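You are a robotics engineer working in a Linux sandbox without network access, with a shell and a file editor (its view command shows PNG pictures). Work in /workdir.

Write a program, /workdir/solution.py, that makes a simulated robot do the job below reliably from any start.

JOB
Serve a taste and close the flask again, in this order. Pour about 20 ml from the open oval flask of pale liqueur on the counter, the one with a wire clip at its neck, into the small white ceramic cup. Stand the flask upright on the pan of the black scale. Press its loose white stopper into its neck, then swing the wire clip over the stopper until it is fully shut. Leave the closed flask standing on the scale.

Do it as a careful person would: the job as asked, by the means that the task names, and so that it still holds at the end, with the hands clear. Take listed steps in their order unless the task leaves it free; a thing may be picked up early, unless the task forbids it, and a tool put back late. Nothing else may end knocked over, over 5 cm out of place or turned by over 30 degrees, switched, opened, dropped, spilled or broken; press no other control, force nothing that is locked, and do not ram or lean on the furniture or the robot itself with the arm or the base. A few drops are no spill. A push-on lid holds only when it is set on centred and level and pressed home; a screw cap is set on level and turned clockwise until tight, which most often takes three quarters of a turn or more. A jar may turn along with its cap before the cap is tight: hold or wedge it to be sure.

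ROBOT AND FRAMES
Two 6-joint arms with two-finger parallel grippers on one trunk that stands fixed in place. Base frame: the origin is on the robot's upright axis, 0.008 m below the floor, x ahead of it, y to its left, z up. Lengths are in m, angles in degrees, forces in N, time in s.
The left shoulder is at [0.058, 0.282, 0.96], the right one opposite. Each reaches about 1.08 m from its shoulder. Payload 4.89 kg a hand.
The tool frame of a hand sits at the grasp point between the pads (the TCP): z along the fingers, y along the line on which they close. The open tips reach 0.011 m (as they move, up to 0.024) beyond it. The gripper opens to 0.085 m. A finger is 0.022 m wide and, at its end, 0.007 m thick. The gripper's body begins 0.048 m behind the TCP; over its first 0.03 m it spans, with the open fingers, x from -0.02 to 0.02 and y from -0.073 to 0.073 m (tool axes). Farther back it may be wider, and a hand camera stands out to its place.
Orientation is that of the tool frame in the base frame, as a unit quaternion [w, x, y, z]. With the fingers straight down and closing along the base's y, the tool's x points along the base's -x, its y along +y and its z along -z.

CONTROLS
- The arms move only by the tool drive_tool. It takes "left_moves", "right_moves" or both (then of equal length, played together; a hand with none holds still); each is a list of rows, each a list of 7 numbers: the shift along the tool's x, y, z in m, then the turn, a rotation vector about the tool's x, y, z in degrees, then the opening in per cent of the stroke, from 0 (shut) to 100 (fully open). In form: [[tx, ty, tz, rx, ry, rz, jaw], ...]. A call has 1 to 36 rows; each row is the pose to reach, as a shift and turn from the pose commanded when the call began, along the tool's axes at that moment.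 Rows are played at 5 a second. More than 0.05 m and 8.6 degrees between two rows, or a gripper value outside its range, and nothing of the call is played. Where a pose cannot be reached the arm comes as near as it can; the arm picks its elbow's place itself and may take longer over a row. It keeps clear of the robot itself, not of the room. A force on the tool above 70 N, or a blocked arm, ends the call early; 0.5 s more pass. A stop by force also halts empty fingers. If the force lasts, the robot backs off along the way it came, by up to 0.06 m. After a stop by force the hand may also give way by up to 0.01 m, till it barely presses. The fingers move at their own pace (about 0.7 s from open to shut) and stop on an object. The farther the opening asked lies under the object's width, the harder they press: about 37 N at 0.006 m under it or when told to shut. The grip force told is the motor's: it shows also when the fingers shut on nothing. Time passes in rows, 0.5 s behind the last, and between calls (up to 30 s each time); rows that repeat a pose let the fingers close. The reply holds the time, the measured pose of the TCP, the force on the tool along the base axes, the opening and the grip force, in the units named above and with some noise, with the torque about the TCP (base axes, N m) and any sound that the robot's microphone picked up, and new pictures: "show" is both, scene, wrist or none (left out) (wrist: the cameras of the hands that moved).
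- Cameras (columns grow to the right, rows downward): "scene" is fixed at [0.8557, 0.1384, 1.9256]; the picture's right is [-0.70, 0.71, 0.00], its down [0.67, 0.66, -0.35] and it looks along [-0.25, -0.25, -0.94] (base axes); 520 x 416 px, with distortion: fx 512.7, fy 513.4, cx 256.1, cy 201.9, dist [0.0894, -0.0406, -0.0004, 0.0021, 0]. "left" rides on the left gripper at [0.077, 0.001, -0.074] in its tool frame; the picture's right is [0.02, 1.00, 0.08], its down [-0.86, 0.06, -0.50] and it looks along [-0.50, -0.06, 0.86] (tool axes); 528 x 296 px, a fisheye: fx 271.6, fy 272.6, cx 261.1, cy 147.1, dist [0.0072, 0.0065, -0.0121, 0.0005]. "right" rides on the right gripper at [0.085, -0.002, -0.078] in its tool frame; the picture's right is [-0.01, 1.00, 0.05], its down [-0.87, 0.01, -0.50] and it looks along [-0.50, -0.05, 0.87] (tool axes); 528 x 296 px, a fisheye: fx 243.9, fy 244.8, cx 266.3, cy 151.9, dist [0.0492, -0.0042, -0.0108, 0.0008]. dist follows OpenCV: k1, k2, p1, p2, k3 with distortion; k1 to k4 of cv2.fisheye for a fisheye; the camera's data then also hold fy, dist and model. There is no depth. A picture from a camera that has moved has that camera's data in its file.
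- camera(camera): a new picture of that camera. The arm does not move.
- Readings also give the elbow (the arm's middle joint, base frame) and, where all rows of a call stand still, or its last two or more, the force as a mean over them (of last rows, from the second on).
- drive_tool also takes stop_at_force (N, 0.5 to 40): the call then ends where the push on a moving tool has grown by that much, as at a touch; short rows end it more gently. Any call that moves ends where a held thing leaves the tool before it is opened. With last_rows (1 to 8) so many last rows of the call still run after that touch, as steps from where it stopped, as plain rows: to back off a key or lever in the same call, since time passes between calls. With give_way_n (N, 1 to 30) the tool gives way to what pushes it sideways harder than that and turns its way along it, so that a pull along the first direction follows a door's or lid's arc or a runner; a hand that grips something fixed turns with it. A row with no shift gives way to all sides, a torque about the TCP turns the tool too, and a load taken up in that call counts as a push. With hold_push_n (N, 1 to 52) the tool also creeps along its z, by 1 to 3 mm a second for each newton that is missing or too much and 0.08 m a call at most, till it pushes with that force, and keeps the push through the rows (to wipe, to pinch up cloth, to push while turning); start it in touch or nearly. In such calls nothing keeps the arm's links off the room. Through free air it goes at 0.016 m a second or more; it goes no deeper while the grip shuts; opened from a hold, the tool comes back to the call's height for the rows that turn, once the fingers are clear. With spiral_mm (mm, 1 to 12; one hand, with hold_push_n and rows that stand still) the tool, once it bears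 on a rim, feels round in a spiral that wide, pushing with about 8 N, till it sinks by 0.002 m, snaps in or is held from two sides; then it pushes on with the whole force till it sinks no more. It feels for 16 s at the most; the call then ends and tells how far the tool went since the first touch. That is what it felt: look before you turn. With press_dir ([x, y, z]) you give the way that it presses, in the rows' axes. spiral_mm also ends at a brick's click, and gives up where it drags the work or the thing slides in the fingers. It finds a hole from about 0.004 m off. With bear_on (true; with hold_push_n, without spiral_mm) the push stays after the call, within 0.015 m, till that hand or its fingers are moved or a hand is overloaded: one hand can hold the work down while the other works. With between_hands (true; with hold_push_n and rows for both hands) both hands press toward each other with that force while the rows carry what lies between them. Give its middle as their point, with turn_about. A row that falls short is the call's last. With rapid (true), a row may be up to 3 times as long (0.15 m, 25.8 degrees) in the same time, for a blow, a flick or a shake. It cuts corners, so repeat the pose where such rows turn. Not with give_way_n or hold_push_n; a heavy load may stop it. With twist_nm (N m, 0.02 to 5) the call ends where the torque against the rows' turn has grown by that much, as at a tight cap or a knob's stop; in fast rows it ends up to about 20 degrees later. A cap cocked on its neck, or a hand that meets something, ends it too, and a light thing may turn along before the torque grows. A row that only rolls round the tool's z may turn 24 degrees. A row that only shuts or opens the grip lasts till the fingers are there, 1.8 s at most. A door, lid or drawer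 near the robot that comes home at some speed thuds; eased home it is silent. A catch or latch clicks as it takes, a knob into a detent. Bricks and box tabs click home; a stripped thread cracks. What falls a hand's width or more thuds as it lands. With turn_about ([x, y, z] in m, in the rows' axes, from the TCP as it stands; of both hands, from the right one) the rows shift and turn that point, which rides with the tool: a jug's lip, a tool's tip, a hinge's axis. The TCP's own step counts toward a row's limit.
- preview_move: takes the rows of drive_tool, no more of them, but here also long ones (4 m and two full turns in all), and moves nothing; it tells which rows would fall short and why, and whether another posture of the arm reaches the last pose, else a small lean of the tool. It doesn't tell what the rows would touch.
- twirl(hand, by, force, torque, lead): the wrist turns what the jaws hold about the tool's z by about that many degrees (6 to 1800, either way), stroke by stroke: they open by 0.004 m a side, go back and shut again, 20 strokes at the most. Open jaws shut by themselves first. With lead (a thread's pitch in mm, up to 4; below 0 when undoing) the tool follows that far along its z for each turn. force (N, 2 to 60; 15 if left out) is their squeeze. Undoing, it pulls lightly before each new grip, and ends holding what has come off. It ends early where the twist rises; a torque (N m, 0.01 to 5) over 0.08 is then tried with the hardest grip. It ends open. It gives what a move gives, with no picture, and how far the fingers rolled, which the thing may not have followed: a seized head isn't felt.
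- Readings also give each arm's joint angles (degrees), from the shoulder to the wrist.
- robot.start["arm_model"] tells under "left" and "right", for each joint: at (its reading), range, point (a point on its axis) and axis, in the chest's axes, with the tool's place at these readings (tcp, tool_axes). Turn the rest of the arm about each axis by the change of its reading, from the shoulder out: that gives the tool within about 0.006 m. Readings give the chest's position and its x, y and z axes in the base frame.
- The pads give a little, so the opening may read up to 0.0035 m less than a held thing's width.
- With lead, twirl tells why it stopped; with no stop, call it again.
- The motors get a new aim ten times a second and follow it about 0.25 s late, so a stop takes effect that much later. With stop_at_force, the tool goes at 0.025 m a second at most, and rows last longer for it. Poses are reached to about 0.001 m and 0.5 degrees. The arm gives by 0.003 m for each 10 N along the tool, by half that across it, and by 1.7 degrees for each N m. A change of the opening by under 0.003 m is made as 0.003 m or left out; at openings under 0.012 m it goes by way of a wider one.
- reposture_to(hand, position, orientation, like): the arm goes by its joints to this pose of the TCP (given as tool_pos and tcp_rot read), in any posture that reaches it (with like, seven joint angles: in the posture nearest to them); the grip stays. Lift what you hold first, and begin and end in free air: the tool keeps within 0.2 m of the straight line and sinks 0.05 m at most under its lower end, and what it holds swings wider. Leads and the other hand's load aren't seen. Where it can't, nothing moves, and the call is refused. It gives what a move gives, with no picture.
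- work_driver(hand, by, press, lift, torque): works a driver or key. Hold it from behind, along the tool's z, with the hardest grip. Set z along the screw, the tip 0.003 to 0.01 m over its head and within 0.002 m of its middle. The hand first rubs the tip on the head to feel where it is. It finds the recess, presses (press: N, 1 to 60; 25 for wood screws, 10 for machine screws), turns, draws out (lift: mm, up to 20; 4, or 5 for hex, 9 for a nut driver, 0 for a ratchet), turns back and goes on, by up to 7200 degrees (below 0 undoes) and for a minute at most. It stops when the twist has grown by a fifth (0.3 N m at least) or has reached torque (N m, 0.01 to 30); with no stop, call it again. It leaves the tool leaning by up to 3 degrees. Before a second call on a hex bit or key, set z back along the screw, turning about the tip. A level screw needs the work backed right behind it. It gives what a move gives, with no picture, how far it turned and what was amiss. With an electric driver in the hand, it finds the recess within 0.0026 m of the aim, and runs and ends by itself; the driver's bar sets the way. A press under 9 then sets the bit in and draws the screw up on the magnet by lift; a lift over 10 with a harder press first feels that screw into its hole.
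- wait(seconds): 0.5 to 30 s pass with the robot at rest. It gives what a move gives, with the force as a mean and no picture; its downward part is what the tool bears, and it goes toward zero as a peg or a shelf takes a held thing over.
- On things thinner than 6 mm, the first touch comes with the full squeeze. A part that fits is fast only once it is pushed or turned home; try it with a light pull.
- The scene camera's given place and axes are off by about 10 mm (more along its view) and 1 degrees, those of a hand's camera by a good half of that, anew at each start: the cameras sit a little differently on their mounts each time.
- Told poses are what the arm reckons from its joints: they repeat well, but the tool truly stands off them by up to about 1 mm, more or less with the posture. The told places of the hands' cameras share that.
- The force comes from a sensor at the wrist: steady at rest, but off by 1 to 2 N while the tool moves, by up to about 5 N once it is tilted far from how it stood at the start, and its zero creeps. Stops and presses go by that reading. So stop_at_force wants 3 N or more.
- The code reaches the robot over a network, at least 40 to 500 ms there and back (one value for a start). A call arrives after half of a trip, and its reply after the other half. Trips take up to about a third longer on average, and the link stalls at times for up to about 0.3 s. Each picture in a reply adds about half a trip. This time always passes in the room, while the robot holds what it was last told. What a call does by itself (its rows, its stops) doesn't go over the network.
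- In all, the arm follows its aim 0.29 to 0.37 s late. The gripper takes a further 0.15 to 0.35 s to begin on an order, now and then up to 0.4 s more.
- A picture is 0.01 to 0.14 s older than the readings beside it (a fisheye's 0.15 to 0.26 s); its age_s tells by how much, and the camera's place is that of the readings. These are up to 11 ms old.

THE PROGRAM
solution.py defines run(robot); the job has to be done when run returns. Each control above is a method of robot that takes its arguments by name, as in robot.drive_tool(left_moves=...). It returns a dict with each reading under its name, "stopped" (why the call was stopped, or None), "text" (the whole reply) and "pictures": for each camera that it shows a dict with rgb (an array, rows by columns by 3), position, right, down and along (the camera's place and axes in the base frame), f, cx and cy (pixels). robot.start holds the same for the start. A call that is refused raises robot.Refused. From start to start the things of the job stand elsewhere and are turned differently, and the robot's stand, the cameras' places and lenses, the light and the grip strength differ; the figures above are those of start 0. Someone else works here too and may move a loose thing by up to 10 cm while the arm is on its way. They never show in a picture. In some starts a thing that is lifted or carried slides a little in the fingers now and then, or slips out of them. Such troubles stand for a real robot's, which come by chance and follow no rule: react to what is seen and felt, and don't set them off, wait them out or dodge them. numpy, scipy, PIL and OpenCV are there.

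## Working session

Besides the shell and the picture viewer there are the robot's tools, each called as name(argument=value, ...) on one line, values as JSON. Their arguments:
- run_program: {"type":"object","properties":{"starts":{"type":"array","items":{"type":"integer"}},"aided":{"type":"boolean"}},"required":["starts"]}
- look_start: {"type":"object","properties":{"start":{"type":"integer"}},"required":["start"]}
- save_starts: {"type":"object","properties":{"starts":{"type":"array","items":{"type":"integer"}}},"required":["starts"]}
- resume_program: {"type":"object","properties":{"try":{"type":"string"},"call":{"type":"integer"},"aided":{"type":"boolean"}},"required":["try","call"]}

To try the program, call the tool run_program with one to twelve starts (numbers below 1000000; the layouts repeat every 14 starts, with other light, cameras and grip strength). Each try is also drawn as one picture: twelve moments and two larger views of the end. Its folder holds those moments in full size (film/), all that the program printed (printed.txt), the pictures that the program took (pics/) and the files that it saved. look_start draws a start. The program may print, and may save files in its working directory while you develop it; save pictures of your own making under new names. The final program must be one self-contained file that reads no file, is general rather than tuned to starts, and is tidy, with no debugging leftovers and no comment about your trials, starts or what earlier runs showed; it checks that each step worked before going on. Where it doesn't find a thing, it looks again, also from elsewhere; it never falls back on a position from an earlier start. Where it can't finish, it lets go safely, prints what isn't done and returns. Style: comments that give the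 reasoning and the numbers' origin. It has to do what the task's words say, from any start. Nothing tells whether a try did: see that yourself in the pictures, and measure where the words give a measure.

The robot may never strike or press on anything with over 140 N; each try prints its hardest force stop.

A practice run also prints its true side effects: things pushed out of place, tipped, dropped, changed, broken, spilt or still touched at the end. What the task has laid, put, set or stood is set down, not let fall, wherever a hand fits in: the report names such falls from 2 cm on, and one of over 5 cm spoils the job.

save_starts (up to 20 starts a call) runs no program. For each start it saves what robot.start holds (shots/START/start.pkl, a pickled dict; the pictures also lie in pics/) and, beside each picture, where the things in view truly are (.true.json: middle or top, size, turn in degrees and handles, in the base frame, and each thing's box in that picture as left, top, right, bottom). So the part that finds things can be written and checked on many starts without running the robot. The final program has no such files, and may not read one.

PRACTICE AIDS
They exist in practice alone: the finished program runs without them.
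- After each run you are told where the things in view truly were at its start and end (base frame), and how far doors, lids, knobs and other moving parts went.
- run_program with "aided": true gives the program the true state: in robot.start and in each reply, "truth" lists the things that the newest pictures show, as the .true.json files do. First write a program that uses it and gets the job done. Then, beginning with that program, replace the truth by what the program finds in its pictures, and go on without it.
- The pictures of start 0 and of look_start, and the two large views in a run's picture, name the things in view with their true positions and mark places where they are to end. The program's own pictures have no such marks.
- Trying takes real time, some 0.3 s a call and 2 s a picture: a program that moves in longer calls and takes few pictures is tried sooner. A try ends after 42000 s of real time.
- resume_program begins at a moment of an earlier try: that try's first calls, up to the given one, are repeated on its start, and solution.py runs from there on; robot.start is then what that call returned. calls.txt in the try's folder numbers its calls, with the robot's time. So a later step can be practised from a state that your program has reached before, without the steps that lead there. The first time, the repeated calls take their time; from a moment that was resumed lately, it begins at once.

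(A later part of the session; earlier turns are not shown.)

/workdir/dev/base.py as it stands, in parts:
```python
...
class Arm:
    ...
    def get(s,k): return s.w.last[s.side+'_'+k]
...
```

View /workdir/pics/a.png

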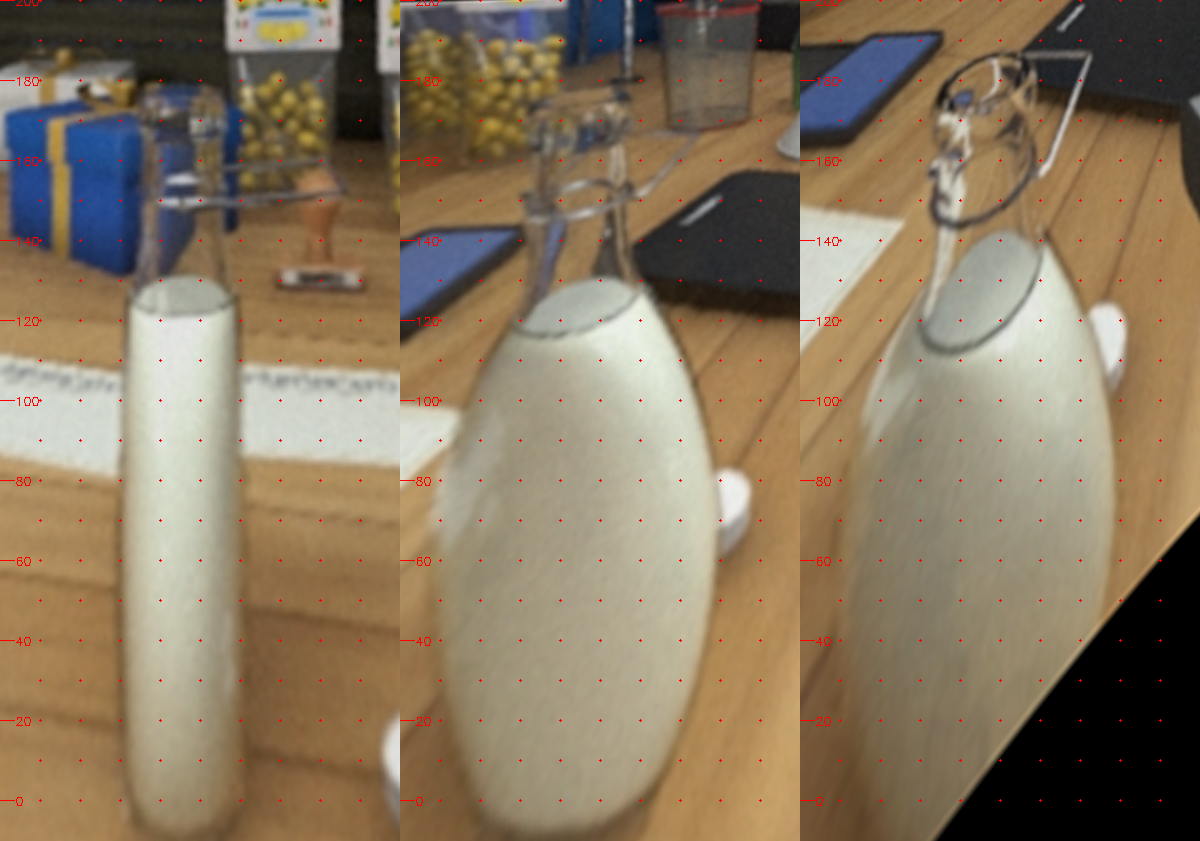

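```bash
cd /workdir && ls -la . src dev runs && cat src/10_head.py src/20_arm.py
```

```text
.:
total 40
drwxr-xr-x  8 agent agent 4096 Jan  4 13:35 .
drwxr-xr-x 22 root  root  4096 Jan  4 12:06 ..
drwxr-xr-x  2 agent agent 4096 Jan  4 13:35 dev
drwxr-xr-x  2 agent agent 4096 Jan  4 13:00 pics
drwxr-xr-x 15 agent agent 4096 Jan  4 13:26 runs
drwxr-xr-x 42 agent agent 4096 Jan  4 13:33 shots
-rw-r--r--  1 agent agent 7822 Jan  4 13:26 solution.py
drwxr-xr-x  2 agent agent 4096 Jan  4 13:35 src
drwxr-xr-x  3 agent agent 4096 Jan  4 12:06 start0

dev:
total 52
drwxr-xr-x 2 agent agent 4096 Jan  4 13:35 .
drwxr-xr-x 8 agent agent 4096 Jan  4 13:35 ..
-rw-r--r-- 1 agent agent 5982 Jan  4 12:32 base.py
-rw-r--r-- 1 agent agent  895 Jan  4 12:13 e1.py
-rw-r--r-- 1 agent agent 2003 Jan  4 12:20 e2.py
-rw-r--r-- 1 agent agent 2591 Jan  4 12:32 e3.py
-rw-r--r-- 1 agent agent 1919 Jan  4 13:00 e4.py
-rw-r--r-- 1 agent agent 1749 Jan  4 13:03 e5.py
-rw-r--r-- 1 agent agent 1210 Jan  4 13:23 e6.py
-rw-r--r-- 1 agent agent 1840 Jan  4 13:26 e7.py
-rw-r--r-- 1 agent agent  246 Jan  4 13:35 load.py
-rw-r--r-- 1 agent agent  606 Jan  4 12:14 mont.py

runs:
total 60
drwxr-xr-x 15 agent agent 4096 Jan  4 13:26 .
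drwxr-xr-x  8 agent agent 4096 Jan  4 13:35 ..
drwxr-xr-x  3 agent agent 4096 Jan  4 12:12 002_start1
drwxr-xr-x  4 agent agent 4096 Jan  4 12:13 003_start0
drwxr-xr-x  4 agent agent 4096 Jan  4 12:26 004_start0
drwxr-xr-x  4 agent agent 4096 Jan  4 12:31 005_start0
drwxr-xr-x  4 agent agent 4096 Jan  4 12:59 006_start5
drwxr-xr-x  4 agent agent 4096 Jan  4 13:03 007_start0
drwxr-xr-x  4 agent agent 4096 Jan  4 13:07 008_start0
drwxr-xr-x  4 agent agent 4096 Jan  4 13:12 009_start0
drwxr-xr-x  4 agent agent 4096 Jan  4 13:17 010_start0
drwxr-xr-x  4 agent agent 4096 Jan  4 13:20 011_start0
drwxr-xr-x  4 agent agent 4096 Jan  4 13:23 012_start0
drwxr-xr-x  4 agent agent 4096 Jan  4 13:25 013_start0
drwxr-xr-x  4 agent agent 4096 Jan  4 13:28 014_start0

src:
total 24
drwxr-xr-x 2 agent agent 4096 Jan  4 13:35 .
drwxr-xr-x 8 agent agent 4096 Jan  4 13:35 ..
-rw-r--r-- 1 agent agent 3160 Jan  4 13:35 10_head.py
-rw-r--r-- 1 agent agent 8575 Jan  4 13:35 20_arm.py
"""Serve a 20 ml taste from the clip-top flask, stand the flask on the scale and close it.

1. Both hands photograph the counter. The pictures calibrate the camera mounts, give the
   counter's height and show where flask, cup, stopper, scale and other things stand.
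2. One hand rolls the flask over the cup while the other hand's camera reads the level in it.
3. The flask is stood on the pan and let go.
4. The left hand steadies the flask, which tips at a touch. The right hand presses the stopper
   in till it snaps, swings the clip up and presses it home till it clicks.

Lengths are in m, angles in degrees, forces in N. A pose is a 4 x 4 matrix in the base frame.
"""
import itertools
import math
from types import SimpleNamespace

import cv2
import numpy as np
from scipy import ndimage
from scipy.optimize import least_squares
from scipy.spatial.transform import Rotation

X, Y, UP = np.eye(3)


class Trouble(Exception):
    """A step cannot be done; the text says why."""


# ------------------------------------------------------------------------------------ geometry

def unit(v):
    return v / np.maximum(np.linalg.norm(v, axis=-1, keepdims=True), 1e-12)


def heading(yaw):
    return np.array([math.cos(math.radians(yaw)), math.sin(math.radians(yaw)), 0.0])


def yaw_of(v):
    return math.degrees(math.atan2(v[1], v[0]))


def make_pose(place=(0, 0, 0), rotation=(0, 0, 0)):
    """Pose from a place and a rotation vector in degrees."""
    pose = np.eye(4)
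    pose[:3, :3] = cv2.Rodrigues(np.radians(np.asarray(rotation, float)))[0]
    pose[:3, 3] = place
    return pose


def apply(pose, points):
    return np.asarray(points) @ pose[:3, :3].T + pose[:3, 3]


def shifted(pose, by):
    return make_pose(by) @ pose


def step_between(a, b):
    """Shift and rotation vector that lead from pose a to pose b, along a's axes."""
    step = np.linalg.inv(a) @ b
    return step[:3, 3], Rotation.from_matrix(step[:3, :3]).as_rotvec(degrees=True)


def apart(a, b):
    """Distance and angle between two poses."""
    return tuple(float(np.linalg.norm(v)) for v in step_between(a, b))


def tool_pose(place, yaw, pitch):
    """Fingers towards `yaw` and `pitch` below level, closing level, the camera on top."""
    along = heading(yaw) * math.cos(math.radians(pitch)) - UP * math.sin(math.radians(pitch))
    closing = heading(yaw - 90)
    pose = make_pose(place)
    pose[:3, :3] = np.column_stack([np.cross(closing, along), closing, along])
    return pose


def backed(pose, distance):
    """The tool pose drawn back along its fingers."""
    return pose @ make_pose((0, 0, -distance))


def eased(rows):
    """Shares of a way, soft at both ends, none farther than 1/rows from the one before."""
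    count = max(1, math.ceil(rows * math.pi / 2))
    return (1 - np.cos(np.pi * np.arange(1, count + 1) / count)) / 2


def straight(a, b, pace):
    """One pose per row along the line from a to b, at most `pace` (m, degrees) apart."""
    shift, turn = step_between(a, b)
    rows = max(np.linalg.norm(shift) / pace[0], np.linalg.norm(turn) / pace[1])
    return [a @ make_pose(shift * share, turn * share) for share in eased(rows)]


# ---------------------------------------------------------------------------------------- arms

# Links, read off robot.start["arm_model"]: upper arm, forearm, the wrist's offset from the
# arm's plane, the link between the last two joints, and from the last joint to the TCP.
UPPER, FORE, OFFSET, WRIST, HAND = 0.425, 0.392, 0.134, 0.100, 0.242
SHOULDER = np.array([0.06, 0.42, 0.96])          # the left one; the right one is its mirror image
JOINT_LOW = np.array([-170, -95, 2, -66, -170, -175])
JOINT_HIGH = np.array([170, 112, 164, 273, 170, 175])
STROKE = 0.085
TIP = 0.023                                      # finger tips beyond the TCP when nearly shut

# Most that one row moves and turns (the limits are 0.05 m and 8.6 degrees).
BRISK, CALM, SLOW = (0.044, 7.5), (0.022, 4.5), (0.008, 2.5)


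def hand_spheres(gap):
    """Spheres (x, y, z, radius) that cover a hand, in its tool frame. The camera's is the last."""
    tip = TIP - 0.012 * (gap / STROKE) ** 2      # the tips draw back as the fingers open
    half = gap / 2
    finger = [(0.005, half + 0.005, tip - 0.007, 0.008), (-0.005, half + 0.005, tip - 0.007, 0.008),
              (0, half + 0.008, tip - 0.02, 0.013), (0, half + 0.01, tip - 0.036, 0.015),
              (0, half + 0.016, tip - 0.054, 0.02), (0, 0.044 + gap / 10, -0.066, 0.022)]
    body = [(0, 0, -0.082, 0.034), (0, 0, -0.115, 0.042), (0, 0, -0.155, 0.042),
            (0, 0, -0.2, 0.044), (0, 0, -0.24, 0.046), (0, 0, -0.27, 0.046),
            (0.05, 0, -0.11, 0.02), (0.087, 0, -0.092, 0.03)]
    return np.array(finger + [(x, -y, z, r) for x, y, z, r in finger] + body)


def placed(pose, spheres):
    return np.column_stack([apply(pose, spheres[:, :3]), spheres[:, 3]])


def gap_between(a, b):
    """Least distance between two sets of spheres."""
    centres = np.linalg.norm(a[:, None, :3] - b[None, :, :3], axis=2)
    return float((centres - a[:, None, 3] - b[None, :, 3]).min())


class Arm:
    """One arm: its newest readings, its geometry and its plain moves.

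    The wrist has two postures. 'Flipped' (fifth joint below 0) keeps the wrist above a level
    hand, as a grip from the side needs; the other one reaches farther with the fingers down.
    """

    def __init__(self, robot, side, readings):
        self.robot, self.side, self.readings = robot, side, readings
        self.sign = 1 if side == "right" else -1
        self.shoulder = SHOULDER * (1, -self.sign, 1)
        self.opening = STROKE                    # the opening asked for
        self.load = np.zeros((0, 4))             # spheres round what it holds, in the tool frame
        self.heard = ""                          # sounds during its moves, till this is cleared
        # Beside the trunk and short of the counter, at the height where the hands start.
        self.home = tool_pose((0.48, -0.32 * self.sign, 1.2), 25 * self.sign, 25)

    def read(self, name):
        return np.array(self.readings[f"{self.side}_{name}"])

    @property
    def pose(self):
        pose = make_pose(self.read("tool_pos"))
        pose[:3, :3] = Rotation.from_quat(np.roll(self.read("tcp_rot"), -1)).as_matrix()
        return pose

    @property
    def joints(self):
        return np.delete(self.read("joint angles"), 2)      # the third reading is a dummy

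    @property
    def flipped(self):
        return bool(self.joints[4] < 0)

    @property
    def gap(self):
        return float(self.read("finger_gap"))

    def solve(self, pose, flipped):
        """Joint angles for a tool pose with the elbow up, or None where it is out of reach."""
        along = pose[:3, 2]
        wrist = pose[:3, 3] - HAND * along - self.shoulder
        radius = math.hypot(wrist[0], wrist[1])
        if radius < 1.2 * OFFSET:
            return None
        pan = yaw_of(wrist) - math.degrees(math.asin(self.sign * OFFSET / radius))
        ahead, left = heading(pan), heading(pan + 90)
        link = unit(ahead * along[2] - UP * (along @ ahead)) * (1 if flipped else -1)
        far, high = (wrist - WRIST * link) @ ahead, (wrist - WRIST * link)[2]
        cosine = (far ** 2 + high ** 2 - UPPER ** 2 - FORE ** 2) / (2 * UPPER * FORE)
        if abs(cosine) > 1:
            return None
        elbow = math.acos(cosine)
        lift = math.atan2(far, high) - math.atan2(FORE * math.sin(elbow), UPPER + FORE * cosine)
        bend = lift + elbow + math.pi / 2 - math.atan2(link @ ahead, link[2])
        swing = math.acos(np.clip(self.sign * along @ left, -1, 1)) * (-1 if flipped else 1)
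        roll = self.sign * math.atan2(link @ pose[:3, 1], -link @ pose[:3, 0])
        joints = np.degrees([math.radians(self.sign * pan), lift, elbow, bend, swing, roll])
        joints[3] = (joints[3] + 76) % 360 - 76              # its range is -66 to 273
        return joints

    def chain(self, joints):
        """Tool pose at these joint angles, and spheres that cover the arm's links."""
        lift, elbow, bend, swing, roll = np.radians(joints[1:])
        ahead, left = heading(self.sign * joints[0]), heading(self.sign * joints[0] + 90)
        upper, fore, link = (ahead * math.sin(a) + UP * math.cos(a) for a in
                             (lift, lift + elbow, lift + elbow + math.pi / 2 - bend))
        aside = self.sign * OFFSET * left
        knee = self.shoulder + UPPER * upper
        end = knee + FORE * fore
        along = self.sign * left * math.cos(swing) - np.cross(link, left) * math.sin(swing)
        across = -link * math.cos(roll) - self.sign * np.cross(along, link) * math.sin(roll)
        pose = make_pose(end + aside + WRIST * link + HAND * along)
        pose[:3, :3] = np.column_stack([across, np.cross(along, across), along])
        spheres = [(*(knee + aside - 0.1 * k * upper), 0.07) for k in range(3)]
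        spheres += [(*(end - 0.065 * k * fore), 0.05) for k in range(7)]
        spheres += [(*(end + share * aside), 0.047) for share in (-0.2, 0.5)]
        spheres += [(*(end + aside + length * link), 0.047) for length in (-0.025, 0.02, 0.06)]
        return pose, np.array(spheres)

    def spheres(self, joints=None, gap=None, load=None):
        """Spheres round links, hand and load; what is left out is taken as it is now."""
        pose, links = self.chain(self.joints if joints is None else joints)
        carried = [hand_spheres(self.gap if gap is None else gap),
                   self.load if load is None else load]
        return np.vstack([links, placed(pose, np.vstack(carried))])

    @staticmethod
    def leeway(joints):
        """Degrees left to the nearest joint limit, to a straight elbow or a straight wrist."""
        if joints is None:
            return -90.0
        return float(min((joints - JOINT_LOW).min(), (JOINT_HIGH - joints).min(),
                         (joints[2] - 12) / 2, abs(joints[4]) - 8))

    def note(self, reply):
        self.readings.update(reply)
        self.heard += f" {reply.get('heard') or ''}"
        return reply

    def row(self, shift=(0, 0, 0), turn=(0, 0, 0)):
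        return [float(v) for v in (*shift, *turn, 100 * self.opening / STROKE)]

    def drive(self, rows, **options):
        return self.note(self.robot.drive_tool(**{f"{self.side}_moves": rows}, **options))

    def follow(self, poses, **options):
        """Play poses as rows. Returns why the move was stopped, or None."""
        for first in range(0, len(poses), 36):
            here = self.pose
            rows = [self.row(*step_between(here, pose)) for pose in poses[first:first + 36]]
            stopped = self.drive(rows, **options)["stopped"]
            if stopped:
                return stopped
        return None

    def move(self, pose, pace=CALM, **options):
        # The last pose is repeated: the arm lags by 0.37 s and a picture is up to 0.26 s old.
        return self.follow(straight(self.pose, pose, pace) + [pose], **options)

    def nudge(self, by, pace=SLOW, **options):
        return self.move(shifted(self.pose, by), pace, **options)

    def grip(self, opening):
        self.opening = opening
        self.drive([self.row()] * 3)
        return self.gap

    def force(self):
        """The force on the tool at rest, as a mean."""
        self.note(self.robot.wait(seconds=0.6))
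        return self.read("mean force")

    def reposture(self, pose, flipped):
        quaternion = np.roll(Rotation.from_matrix(pose[:3, :3]).as_quat(), 1)
        self.note(self.robot.reposture_to(
            hand=self.side, position=pose[:3, 3].tolist(), orientation=quaternion.tolist(),
            like=np.insert(self.solve(pose, flipped), 2, 0).tolist()))
```

```bash
cd /workdir && cat dev/base.py dev/load.py dev/mont.py && cat dev/e7.py
```

```text
import math, pickle, json
import numpy as np, cv2
from scipy.spatial.transform import Rotation as Rot
UP=np.array([0,0,1.0])
def unit(v):
    v=np.asarray(v,float); return v/np.linalg.norm(v)
def rot(axis,deg): return Rot.from_rotvec(unit(axis)*math.radians(deg)).as_matrix()
def q2R(q): return Rot.from_quat([q[1],q[2],q[3],q[0]]).as_matrix()
def R2q(R):
    x,y,z,w=Rot.from_matrix(R).as_quat(); return [float(w),float(x),float(y),float(z)]
def heading(deg): return np.array([math.cos(math.radians(deg)),math.sin(math.radians(deg)),0.0])
def tool_R(yaw,pitch,cam_up=True):
    """fingers point along heading yaw, pitch below level; camera above (beyond, when pitch=90) or below"""
    h=heading(yaw); p=math.radians(pitch)
    z=h*math.cos(p)-UP*math.sin(p); x=h*math.sin(p)+UP*math.cos(p)
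    if not cam_up: x=-x
    return np.column_stack([x,np.cross(z,x),z])
class Kin:
    def __init__(s,start,side):
        m=start['arm_model'][side]; k=[0,1,3,4,5,6]
        s.at=np.array(m['at'])[k]; s.rng=np.array(m['range'])[k]
        C=np.array(start['chest axes']).T; c=np.array(start['chest position'])
        s.pt=np.array(m['point'])[k]@C.T+c; s.ax=np.array(m['axis'])[k]@C.T
        s.ax/=np.linalg.norm(s.ax,axis=1)[:,None]
        s.tcp=C@np.array(m['tcp'])+c; s.R=C@np.array(m['tool_axes']).T
    def fk(s,q):
        R=np.eye(3); t=np.zeros(3); P=[];A=[]
        for i in range(6):
            P.append(R@s.pt[i]+t); A.append(R@s.ax[i])
            Ri=cv2.Rodrigues(s.ax[i]*math.radians(q[i]-s.at[i]))[0]
            t=t+R@(s.pt[i]-Ri@s.pt[i]); R=R@Ri
        return R@s.tcp+t,R@s.R,np.array(P),np.array(A)
    def ik(s,p,R,q0,n=60):
        q=np.array(q0,float)
        for _ in range(n):
            pp,RR,P,A=s.fk(q)
            e=np.r_[p-pp,0.3*Rot.from_matrix(R@RR.T).as_rotvec()]
            if np.linalg.norm(e)<2e-4: return q
            J=np.vstack([np.cross(A,pp-P).T,0.3*A.T])
            d=np.degrees(J.T@np.linalg.solve(J@J.T+1e-5*np.eye(6),e))
            q+=d*min(1,15/np.abs(d).max())
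        return None
class Arm:
    def __init__(s,w,side):
        s.w=w; s.side=side; s.jaw=100.0; s.kin=Kin(w.robot.start,side) if 'arm_model' in w.robot.start else None
    def get(s,k): return s.w.last[s.side+'_'+k]
    @property
    def p(s): return np.array(s.get('tool_pos'))
    @property
    def R(s): return q2R(s.get('tcp_rot'))
    @property
    def q(s): return np.array(s.get('joint angles'))[[0,1,3,4,5,6]]
    def rows(s,rows,**kw):
        return s.w.note(s.w.robot.drive_tool(**{s.side+'_moves':[[float(v) for v in r] for r in rows]},**kw))
    def path(s,poses,**kw):
        r=None
        while poses:
            p0,R0=s.p,s.R
            rows=[list(R0.T@(p-p0))+list(np.degrees(Rot.from_matrix(R0.T@R).as_rotvec()))+[s.jaw] for p,R in poses[:36]]
            poses=poses[36:]
            r=s.rows(rows,**kw)
            if r['stopped']: print('STOP',s.side,r['stopped']); break
        return r
    def move(s,p=None,R=None,step=0.04,turn=7.5,**kw):
        p0,R0=s.p,s.R
        p=p0 if p is None else np.array(p,float); R=R0 if R is None else R
        rv=Rot.from_matrix(R0.T@R).as_rotvec()
        n=max(1,math.ceil(max(np.linalg.norm(p-p0)/step,np.degrees(np.linalg.norm(rv))/turn)))
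        return s.path([(p0+(p-p0)*k/n,R0@Rot.from_rotvec(rv*k/n).as_matrix()) for k in range(1,n+1)],**kw)
    def grip(s,gap,n=1):
        s.jaw=float(np.clip(gap/0.085*100,0,100)); return s.rows([[0]*6+[s.jaw]]*n)
    def reposture(s,p,R,like=None):
        kw={} if like is None else dict(like=[float(v) for v in (like[0],like[1],0,*like[2:])])
        return s.w.note(s.w.robot.reposture_to(hand=s.side,position=[float(v) for v in p],orientation=R2q(R),**kw))
    def look(s): return s.w.look(s.side)
class World:
    def __init__(s,robot):
        s.robot=robot; s.last=dict(robot.start); s.truth={}; s.note(robot.start)
        s.L=Arm(s,'left'); s.Rt=Arm(s,'right'); s.shots=[]
    def note(s,r):
        s.last.update(r)
        t=r.get('truth')
        if t:
            for th in (t['things'] if isinstance(t,dict) else t): s.truth[th['name']]=th
        return r
    def look(s,cam,tag=''):
        r=s.note(s.robot.camera(camera=cam)); pic=r['pictures'][cam]
        s.shots.append(dict(cam=cam,tag=tag,pic=pic,read={k:v for k,v in s.last.items() if k not in('pictures',)},truth=dict(s.truth)))
        return pic
    def save(s): pickle.dump(s.shots,open('shots.pkl','wb'))
np.set_printoptions(precision=4,suppress=True,linewidth=160)
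def cam_pose(target,yaw,elev,dist):
    """tool pose whose camera (on top) looks at target from elevation elev"""
    R=tool_R(yaw,elev-30); d=heading(yaw)*math.cos(math.radians(elev))-UP*math.sin(math.radians(elev))
    return np.array(target)-d*dist-R@np.array([0.08,0,-0.076]),R
PROFILE=np.array([[0,.015,.012],[.02,.026,.015],[.045,.034,.017],[.07,.0355,.017],[.095,.031,.017],[.115,.023,.016],[.128,.015,.013],[.14,.012,.012],[.156,.014,.014],[.182,.012,.012]])
def flask_pts():
    z=np.linspace(0,.182,30); a=np.interp(z,PROFILE[:,0],PROFILE[:,1]); b=np.interp(z,PROFILE[:,0],PROFILE[:,2]); t=np.linspace(0,2*np.pi,24,endpoint=False)
    return np.stack([a[:,None]*np.cos(t),b[:,None]*np.sin(t),z[:,None]+0*t],-1).reshape(-1,3)
def ik(side,p,R,flip):
    sg=1 if side=='right' else -1
    S=np.array([0.06,-0.42*sg,0.96]); z=R[:,2]; W=p-0.242*z; d=W-S; r=math.hypot(d[0],d[1])
    if r<0.2: return None
    phi=math.atan2(d[1],d[0])-math.asin(sg*0.134/r)
    u=np.array([math.cos(phi),math.sin(phi),0]); n=np.array([-u[1],u[0],0])
    e=np.cross(n,z); s5=np.linalg.norm(e); e=e/s5*(1 if flip else -1)
    a,b=(d-0.1*e)@u,(d-0.1*e)[2]; c=(a*a+b*b-.425**2-.392**2)/(2*.425*.392)
    if abs(c)>1: return None
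    q3=math.acos(c); q2=math.atan2(a,b)-math.atan2(.392*math.sin(q3),.425+.392*c)
    q4=q2+q3+math.pi/2-math.atan2(e@u,e[2]); q5=math.acos(sg*z@n)*(-1 if flip else 1)
    q6=sg*math.atan2(np.cross(-e,R[:,0])@z,-e@R[:,0])
    q=np.degrees([sg*phi,q2,q3,q4,q5,q6]); q[3]=(q[3]+76)%360-76
    return q
import glob,sys,pickle,json
sys.path.insert(0,'/workdir/dev')
from mont import mont
for _f in sorted(glob.glob('/workdir/src/*.py')): exec(compile(open(_f).read(),_f,'exec'),globals())
np.set_printoptions(precision=4,suppress=True,linewidth=170)
import sys,cv2,numpy as np
def mont(ims,cols,out,scale=1.0):
    ims=[cv2.resize(i,None,fx=scale,fy=scale,interpolation=cv2.INTER_CUBIC if scale>1 else cv2.INTER_AREA) for i in ims]
    h=max(i.shape[0] for i in ims); w=max(i.shape[1] for i in ims)
    rows=-(-len(ims)//cols); M=np.zeros((rows*h,cols*w,3),np.uint8)
    for k,i in enumerate(ims):
        if i.ndim==2: i=np.dstack([i]*3)
        M[k//cols*h:k//cols*h+i.shape[0],k%cols*w:k%cols*w+i.shape[1]]=i
    cv2.imwrite(out,M)
if __name__=='__main__':
    mont([cv2.imread(f) for f in sys.argv[4:]],int(sys.argv[2]),sys.argv[1],float(sys.argv[3]))
def snd(r): return [l for l in r['text'].split('\n') if not any(l.startswith(k) for k in('left','right','chest','time'))]
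def run(robot):
    w=World(robot); L=w.L; Rt=w.Rt; w.note(robot.wait(seconds=0.5)); L.jaw=0
    try:
        d=heading(49); top=np.array([0.8455,-0.117,1.069]); RL=tool_R(-41,0)
        L.grip(0.06,3); Rt.move(Rt.p+UP*0.03-d*0.03)
        L.move(top-UP*0.023-RL[:,2]*0.01,RL,step=0.01); L.grip(0.03,3); L.grip(0,3); L.look(); print(L.get('finger_gap'),w.truth['large clip top flask'])
        R=tool_R(49,65); Rt.grip(0.0255,3); print(Rt.get('finger_gap'))
        Rt.move(top+UP*0.05-d*0.08,R)
        tip=R[:,2]*0.022+R[:,0]*0.011
        p=top+UP*0.002-d*0.008-tip
        Rt.move(p-d*0.03,R,step=0.01); Rt.move(p,R,step=0.005,stop_at_force=5); L.look()
        r=w.note(robot.wait(seconds=0.5)); f0=np.array(r['right_mean force']); l0=np.array(r['left_mean force'])
        for a in range(28):
            r=w.note(robot.drive_tool(right_moves=[list(R.T@(d*0.0015))+[0,0,0,Rt.jaw]]*3,left_moves=[list(RL.T@(-d*0.0015))+[0,0,0,0]]*3)); f=np.array(r['right_mean force'])-f0
            if a%6==0: L.look()
            print(a,np.round((Rt.p+tip-top)@d*1000,1),np.round((Rt.p+tip-top)[2]*1000,1),np.round((L.p-top)@d*1000,1),'along %.1f up %.1f'%(f@d,f[2]),np.round(L.get('force')-l0,1),L.get('finger_gap'),snd(r),w.truth['wire clip']['now'],w.truth['large clip top flask']['tilt'],r.get('heard'))
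            if np.linalg.norm(f)>60 or r.get('heard'): break
        Rt.look(); L.look()
        n=a+1
        r=w.note(robot.drive_tool(right_moves=[list(R.T@(-d*0.0015*k))+[0,0,0,Rt.jaw] for k in range(1,n+1)],left_moves=[list(RL.T@(d*0.0015*k))+[0,0,0,0] for k in range(1,n+1)]))
        Rt.move(Rt.p-d*0.05,R,step=0.01); Rt.look(); print(w.truth['large clip top flask'],w.truth['wire clip'])
    finally: w.save()
```

```bash
cd /workdir && cat dev/e3.py; echo ------; cat dev/e4.py; echo ------; cat dev/e5.py; echo -----; cat dev/e6.py; ls shots/0 shots/0/pics; cat shots/0/pics/000_scene.true.json; ls runs/014_start0 runs/014_start0/*
```

```text
def run(robot):
    w=World(robot); L=w.L; Rt=w.Rt
    f=w.truth['large clip top flask']; c=np.array(f['centre']); yaw=f['yaw']-180; z0=f['foot_top_z'][0]
    cup=np.array(w.truth['ceramic tasting cup']['centre']); pan=np.array(w.truth['kitchen scale pan']['top'])
    try:
        R=tool_R(0,30); p=np.array([0.55,0.3,1.15])
        L.reposture(p,R,like=ik('left',p,R,True))
        R=tool_R(20,30); p=np.array([0.55,-0.35,1.15])
        Rt.reposture(p,R,like=ik('right',p,R,True)); print(Rt.q)
        R=tool_R(-30,30); g=np.array([cup[0],cup[1],z0+0.04])
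        L.move(g-R[:,2]*0.1,R); L.move(g,R,step=0.02); L.grip(0.055); L.grip(0.044,3); print(L.get('finger_gap'))
        spot=pan+np.array([-0.03,0.03,0])
        L.move(g+UP*0.22,R); L.move(spot+UP*0.24,R); L.move(spot+UP*0.1,R); L.move(spot+UP*0.0405,R,step=0.01); L.grip(0.085,3); L.move(L.p+UP*0.22,R)
        L.move([0.68,0.25,1.15],R)
        Rt.move(*cam_pose(spot+UP*0.058,30,62,0.22)); print(Rt.q,Rt.p); Rt.look(); w.look('scene')
        cup=np.array(w.truth['ceramic tasting cup']['centre']); cup[2]=pan[2]+0.058; print(cup)
        c=np.array(w.truth['large clip top flask']['centre'])
        R=tool_R(yaw,15); g=np.array([c[0],c[1],z0+0.075])
        L.move(g-R[:,2]*0.10,R); L.move(g,R,step=0.02); L.move(g,R)
        r=L.grip(0.04); r=L.grip(0.0,3); print('gap',L.get('finger_gap'),L.get('grip_force'),L.get('force'))
        L.move(g+UP*0.1,R,step=0.01)
        Rg=R
        tdir=heading(yaw-90); axis=np.cross(UP,tdir)
        lip=np.array([c[0],c[1],z0+0.182])+tdir*0.010; lipT=Rg.T@(lip-g)
        P=(flask_pts()@rot(UP,yaw).T+[c[0],c[1],z0]-lip)
        Y=rot(UP,-yaw-35)
        def pose(t):
            M=Y@rot(axis,t); o=cup-Y@tdir*0.007; Q=P@M.T+o
            floor=np.where(np.hypot(*(Q-cup)[:,:2].T)<0.035,cup[2]+0.006,pan[2]+0.01)
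            h=max((floor-Q[:,2]).max(),(70-t)/70*0.17+0.03 if t<70 else 0)
            R=M@Rg; return o+UP*h-R@lipT,R
        L.move(*pose(0),step=0.02,turn=4); print(L.q)
        L.path([pose(t) for t in np.arange(2.5,71,2.5)]); print(L.q)
        Rt.look(); w.look('scene')
        for t in [74,76,78,80,81,82,83,84,85,86,87,88,89,90,91,92,93,94]:
            L.move(*pose(t),turn=1); w.look('right',t); r=w.note(robot.wait(seconds=3)); w.look('right',t)
            print(t,r['time_s'],L.q,w.truth['large clip top flask']['tilt'],w.truth['wire clip']['now'],[l for l in r['text'].split('\n') if 'sound' in l])
        print(w.truth['ceramic tasting cup'])
        L.path([pose(t) for t in np.arange(90,-1,-2.5)])
        Rt.look(); w.look('scene')
    finally: w.save()
------
def run(robot):
    w=World(robot); L=w.L; Rt=w.Rt
    f=w.truth['large clip top flask']; c=np.array(f['centre']); yaw=f['yaw']; z0=f['foot_top_z'][0]
    pan=np.array(w.truth['kitchen scale pan']['top'])
    try:
        R=tool_R(0,30); p=np.array([0.55,0.3,1.15])
        L.reposture(p,R,like=ik('left',p,R,True))
        R=tool_R(50,60); p=np.array([0.6,-0.3,1.15])
        Rt.reposture(p,R,like=ik('right',p,R,False)); print(Rt.q)
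        R=tool_R(yaw,15); g=np.array([c[0],c[1],z0+0.08])
        L.move(g-R[:,2]*0.10,R); L.move(g,R,step=0.02); L.move(g,R)
        r=L.grip(0.04); r=L.grip(0.0,3)
        L.move(g+UP*0.05,R,step=0.01)
        R=tool_R(-40,15); spot=np.array([0.845,-0.115,pan[2]])
        L.move(spot+UP*0.11,R,step=0.03,turn=5); L.move(spot+UP*0.087,R,step=0.01); print(L.get('force'))
        r=L.move(spot+UP*0.07,R,step=0.002,stop_at_force=4); print(L.p,L.get('force'))
        L.grip(0.05,3); w.look('scene'); print(w.truth['large clip top flask'])
        R=tool_R(-40,0); L.move(spot+UP*0.09,R,step=0.005,turn=3); L.grip(0,3); L.look(); print(w.truth['large clip top flask'],L.get('force'),L.get('finger_gap'))
        s=np.array([0.789,0.075,z0])
        L.grip(0.085,3); L.move(L.p-R[:,2]*0.08); L.move([0.62,0.25,1.0],R)
        L.move(s+UP*0.035-heading(-70)*0.09,tool_R(-70,5)); L.look()
        R=tool_R(50,60)
        Rt.move([0.65,-0.05,1.15],R); Rt.grip(0.05); Rt.move(s+UP*0.03-R[:,2]*0.08,R); Rt.look(); print(w.truth['bottle stopper'])
        Rt.move(s+UP*0.035-heading(50)*0.005,R,step=0.01); Rt.grip(0.03,3); Rt.look(); L.look()
        Rt.move(Rt.p-UP*0.03,R,step=0.002,stop_at_force=4); print('touch',Rt.p-s,Rt.get('force'),Rt.get('finger_gap')); L.look()
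        Rt.move(Rt.p+UP*0.004,R); Rt.grip(0,3); print(Rt.p-s,Rt.get('finger_gap')); Rt.look(); L.look()
        Rt.move(Rt.p+UP*0.07,R); Rt.look(); L.look(); print(w.truth['bottle stopper'],Rt.p)
    finally: w.save()
------
def snd(r): return [l for l in r['text'].split('\n') if not any(l.startswith(k) for k in('left_','right_','chest','time'))]
def run(robot):
    w=World(robot); L=w.L; Rt=w.Rt; w.note(robot.wait(seconds=0.5)); L.jaw=0
    try:
        z0=0.858; s=np.array([0.789,0.075,z0]); R=tool_R(50,60)
        L.grip(0.085,3); g=L.p; RL=L.R; L.move(L.p-RL[:,2]*0.08); L.move([0.62,0.3,1.05],RL)
        Rt.move([0.65,-0.05,1.15],R); Rt.grip(0.04); Rt.move(s+UP*0.03-R[:,2]*0.08,R)
        off=UP*0.0335-heading(50)*0.003
        Rt.move(s+off,R,step=0.01); Rt.move(s+off,R); Rt.grip(0,3); print(Rt.p-s,Rt.get('finger_gap'))
        Rt.move([0.72,0.0,1.15],R); neck=np.array([0.845,-0.117,1.058])
        Rt.move(neck+off+UP*0.06-heading(50)*0.04,R)
        L.move(g-RL[:,2]*0.08,RL); L.move(g,RL,step=0.02); L.grip(0.04); L.grip(0,3)
        Rt.look(); print(w.truth['large clip top flask'],w.truth['bottle stopper'],Rt.p)
        neck[:2]=w.truth['large clip top flask']['centre'][:2]
        Rt.move(neck+off+UP*0.02,R,step=0.01); Rt.look();
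        Rt.move(neck+off+UP*0.004,R,step=0.01);Rt.move(neck+off+UP*0.004,R,step=0.01); Rt.look(); print(w.truth['large clip top flask'],w.truth['bottle stopper'],Rt.p)
        f0=np.array(w.note(robot.wait(seconds=0.5))['right_mean force'])
        for k in range(22):
            r=Rt.rows([list(R.T@(-UP*0.001))+[0,0,0,0]]*3); f=np.array(r['right_mean force'])-f0
            print(k,(Rt.p-off-neck)*1000,f,Rt.get('finger_gap'),snd(r))
            if f[2]>25: break
        Rt.look(); print(w.truth['large clip top flask'],w.truth['bottle stopper'])
        Rt.grip(0.04,3); Rt.move(neck+UP*0.05-heading(50)*0.06,R); Rt.look(); print(w.truth['large clip top flask'],w.truth['bottle stopper'])
    finally: w.save()
-----
def snd(r): return [l for l in r['text'].split('\n') if not any(l.startswith(k) for k in('left','right','chest','time'))]
def run(robot):
    w=World(robot); L=w.L; Rt=w.Rt; w.note(robot.wait(seconds=0.5)); L.jaw=0
    try:
        R=tool_R(49,60); Rt.grip(0.042,3); piv=np.array([0.845,-0.117,1.032]); d=-heading(49)
        def at(a): return piv+0.0405*(d*math.sin(math.radians(a))+UP*math.cos(math.radians(a)))-R[:,2]*0.014
        Rt.move(at(85)+UP*0.08,R); Rt.move(at(85),R,step=0.01); Rt.move(at(85),R); Rt.look()
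        r=w.note(robot.wait(seconds=0.5)); f0=np.array(r['right_mean force']); l0=np.array(r['left_mean force'])
        Rt.grip(0,3); print(Rt.get('finger_gap'),Rt.get('force')-f0); print(w.truth['wire clip'])
        prev=85
        for a in list(range(80,10,-10))+list(range(12,-13,-3)):
            r=Rt.rows([list(R.T@(at(a)-at(prev)))+[0,0,0,0]]*3); f=np.array(r['right_mean force'])-f0; prev=a
            print(a,np.round((Rt.p-at(a))*1000,1),'along %.1f up %.1f'%(f@d,f[2]),np.round(L.get('force')-l0,1),Rt.get('finger_gap'),snd(r),w.truth['wire clip']['now'],w.truth['large clip top flask']['tilt'],r.get('heard'))
            if np.linalg.norm(f)>25: break
    finally: w.save()
shots/0:
pics
start.pkl

shots/0/pics:
000_left.json
000_left.png
000_left.true.json
000_right.json
000_right.png
000_right.true.json
000_scene.json
000_scene.png
000_scene.true.json
{"time_s": 0.0, "things": [{"name": "large clip top flask", "centre": [0.786, 0.139, 0.949], "size": [0.071, 0.034, 0.182], "yaw": 13.0, "tilt": 0, "foot_top_z": [0.858, 1.04], "box": [277, 349, 304, 386]}, {"name": "ceramic tasting cup", "centre": [0.643, 0.173, 0.887], "size": [0.05, 0.049, 0.058], "yaw": -179.0, "tilt": 0, "foot_top_z": [0.858, 0.916], "box": [340, 313, 368, 341]}, {"name": "kitchen scale pan", "top": [0.863, -0.131, 0.876], "size": [0.146, 0.14], "yaw": -88.0}, {"name": "wire clip", "centre": [0.792, 0.114, 1.016], "handles": [[0.795, 0.099, 1.018]], "moves": "turns", "axis": [0.97, 0.23, 0.0], "pivot": [0.786, 0.139, 1.014], "now": 85.0, "shut_open": [0.0, 85.0], "box": [268, 344, 298, 373]}]}runs/014_start0/calls.txt
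runs/014_start0/film.png
runs/014_start0/printed.txt
runs/014_start0/shots.pkl
runs/014_start0/solution.py

runs/014_start0:
calls.txt
film
film.png
pics
printed.txt
shots.pkl
solution.py

runs/014_start0/film:
00_142s.png
01_142s.png
02_150s.png
03_150s.png
04_159s.png
05_159s.png
06_168s.png
07_168s.png
08_177s.png
09_177s.png
10_182s.png
11_182s.png

runs/014_start0/pics:
138_right.json
138_right.png
146_left.json
146_left.png
152_left.json
152_left.png
155_left.json
155_left.png
163_left.json
163_left.png
171_left.json
171_left.png
172_right.json
172_right.png
173_left.json
173_left.png
176_right.json
176_right.png
```

View /workdir/start0/pics/000_scene.png

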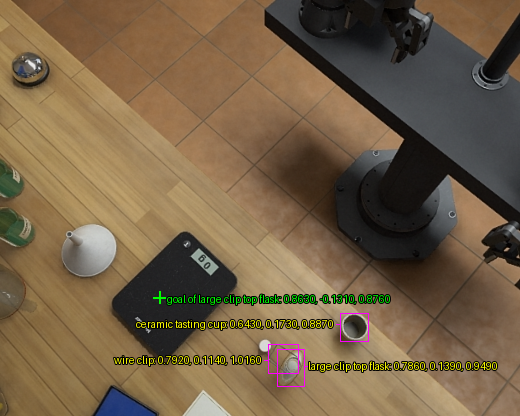

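```bash
cd /workdir && python dev/mont.py pics/all_scene.png 4 0.9 $(for i in 0 1 2 3 4 5 6 7 8 9 10 11 12 13; do echo shots/$i/pics/000_scene.png; done) && python - <<'E'
import json,glob
for i in range(14):
    T={}
    for s in (i,1400+i):
      for f in glob.glob(f'shots/{s}/pics/*.true.json'):
        for t in json.load(open(f))['things']: T.setdefault(t['name'],t)
    print(i,{k[:12]:(v.get('centre') or v.get('top'),v.get('yaw')) for k,v in T.items() if k!='wire clip'})
E
```

```text
0 {'large clip t': ([0.786, 0.139, 0.949], 13.0), 'ceramic tast': ([0.643, 0.173, 0.887], -179.0), 'kitchen scal': ([0.863, -0.131, 0.876], -88.0)}
1 {'large clip t': ([0.665, 0.025, 0.942], -28.0), 'ceramic tast': ([0.849, 0.042, 0.88], 112.0), 'kitchen scal': ([0.885, -0.254, 0.869], -73.0)}
2 {'large clip t': ([0.811, -0.104, 0.949], -110.0), 'ceramic tast': ([0.676, 0.021, 0.888], -44.0), 'kitchen scal': ([0.778, -0.365, 0.867], -99.0)}
3 {'large clip t': ([0.867, -0.016, 0.948], -28.0), 'ceramic tast': ([0.877, 0.184, 0.886], -133.0), 'kitchen scal': ([0.77, -0.366, 0.876], None)}
4 {'large clip t': ([0.856, -0.079, 0.941], 95.0), 'ceramic tast': ([0.735, 0.159, 0.879], -97.0), 'kitchen scal': ([0.825, -0.227, 0.868], -105.0)}
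5 {'large clip t': ([0.746, 0.111, 0.948], 113.0), 'ceramic tast': ([0.712, 0.303, 0.886], 45.0), 'kitchen scal': ([0.886, -0.159, 0.875], -70.0)}
6 {'large clip t': ([0.778, 0.259, 0.936], 66.0), 'ceramic tast': ([0.805, 0.381, 0.874], -30.0), 'kitchen scal': ([0.843, -0.099, 0.863], -73.0)}
7 {'large clip t': ([0.67, 0.141, 0.947], -82.0), 'ceramic tast': ([0.683, 0.26, 0.885], 57.0), 'kitchen scal': ([0.874, -0.194, 0.874], -74.0)}
8 {'large clip t': ([0.741, 0.129, 0.949], 17.0), 'ceramic tast': ([0.763, 0.278, 0.887], -180.0), 'kitchen scal': ([0.891, -0.091, 0.876], -80.0)}
9 {'large clip t': ([0.775, -0.03, 0.951], -138.0), 'ceramic tast': ([0.765, 0.093, 0.889], 79.0), 'kitchen scal': ([0.759, -0.337, 0.879], None)}
10 {'large clip t': ([0.764, 0.217, 0.931], 85.0), 'ceramic tast': ([0.837, 0.368, 0.869], 115.0), 'kitchen scal': ([0.899, -0.142, 0.858], -74.0)}
11 {'large clip t': ([0.804, 0.036, 0.949], -66.0), 'ceramic tast': ([0.693, 0.247, 0.887], 76.0), 'kitchen scal': ([0.763, -0.207, 0.877], None), 'bottle stopp': ([0.731, 0.016, 0.867], -122.0)}
12 {'large clip t': ([0.596, -0.073, 0.938], -73.0), 'ceramic tast': ([0.58, 0.057, 0.876], 160.0), 'kitchen scal': ([0.759, -0.292, 0.856], -94.0), 'screw cap': ([0.83, -0.614, 1.007], -97.0), 'funnel': ([0.832, -0.488, 0.91], -99.0), 'bottle stopp': ([0.802, -0.135, 0.856], -67.0)}
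13 {'large clip t': ([0.755, 0.12, 0.948], -26.0), 'ceramic tast': ([0.806, 0.212, 0.887], -100.0), 'kitchen scal': ([0.914, -0.108, 0.875], -68.0)}
```

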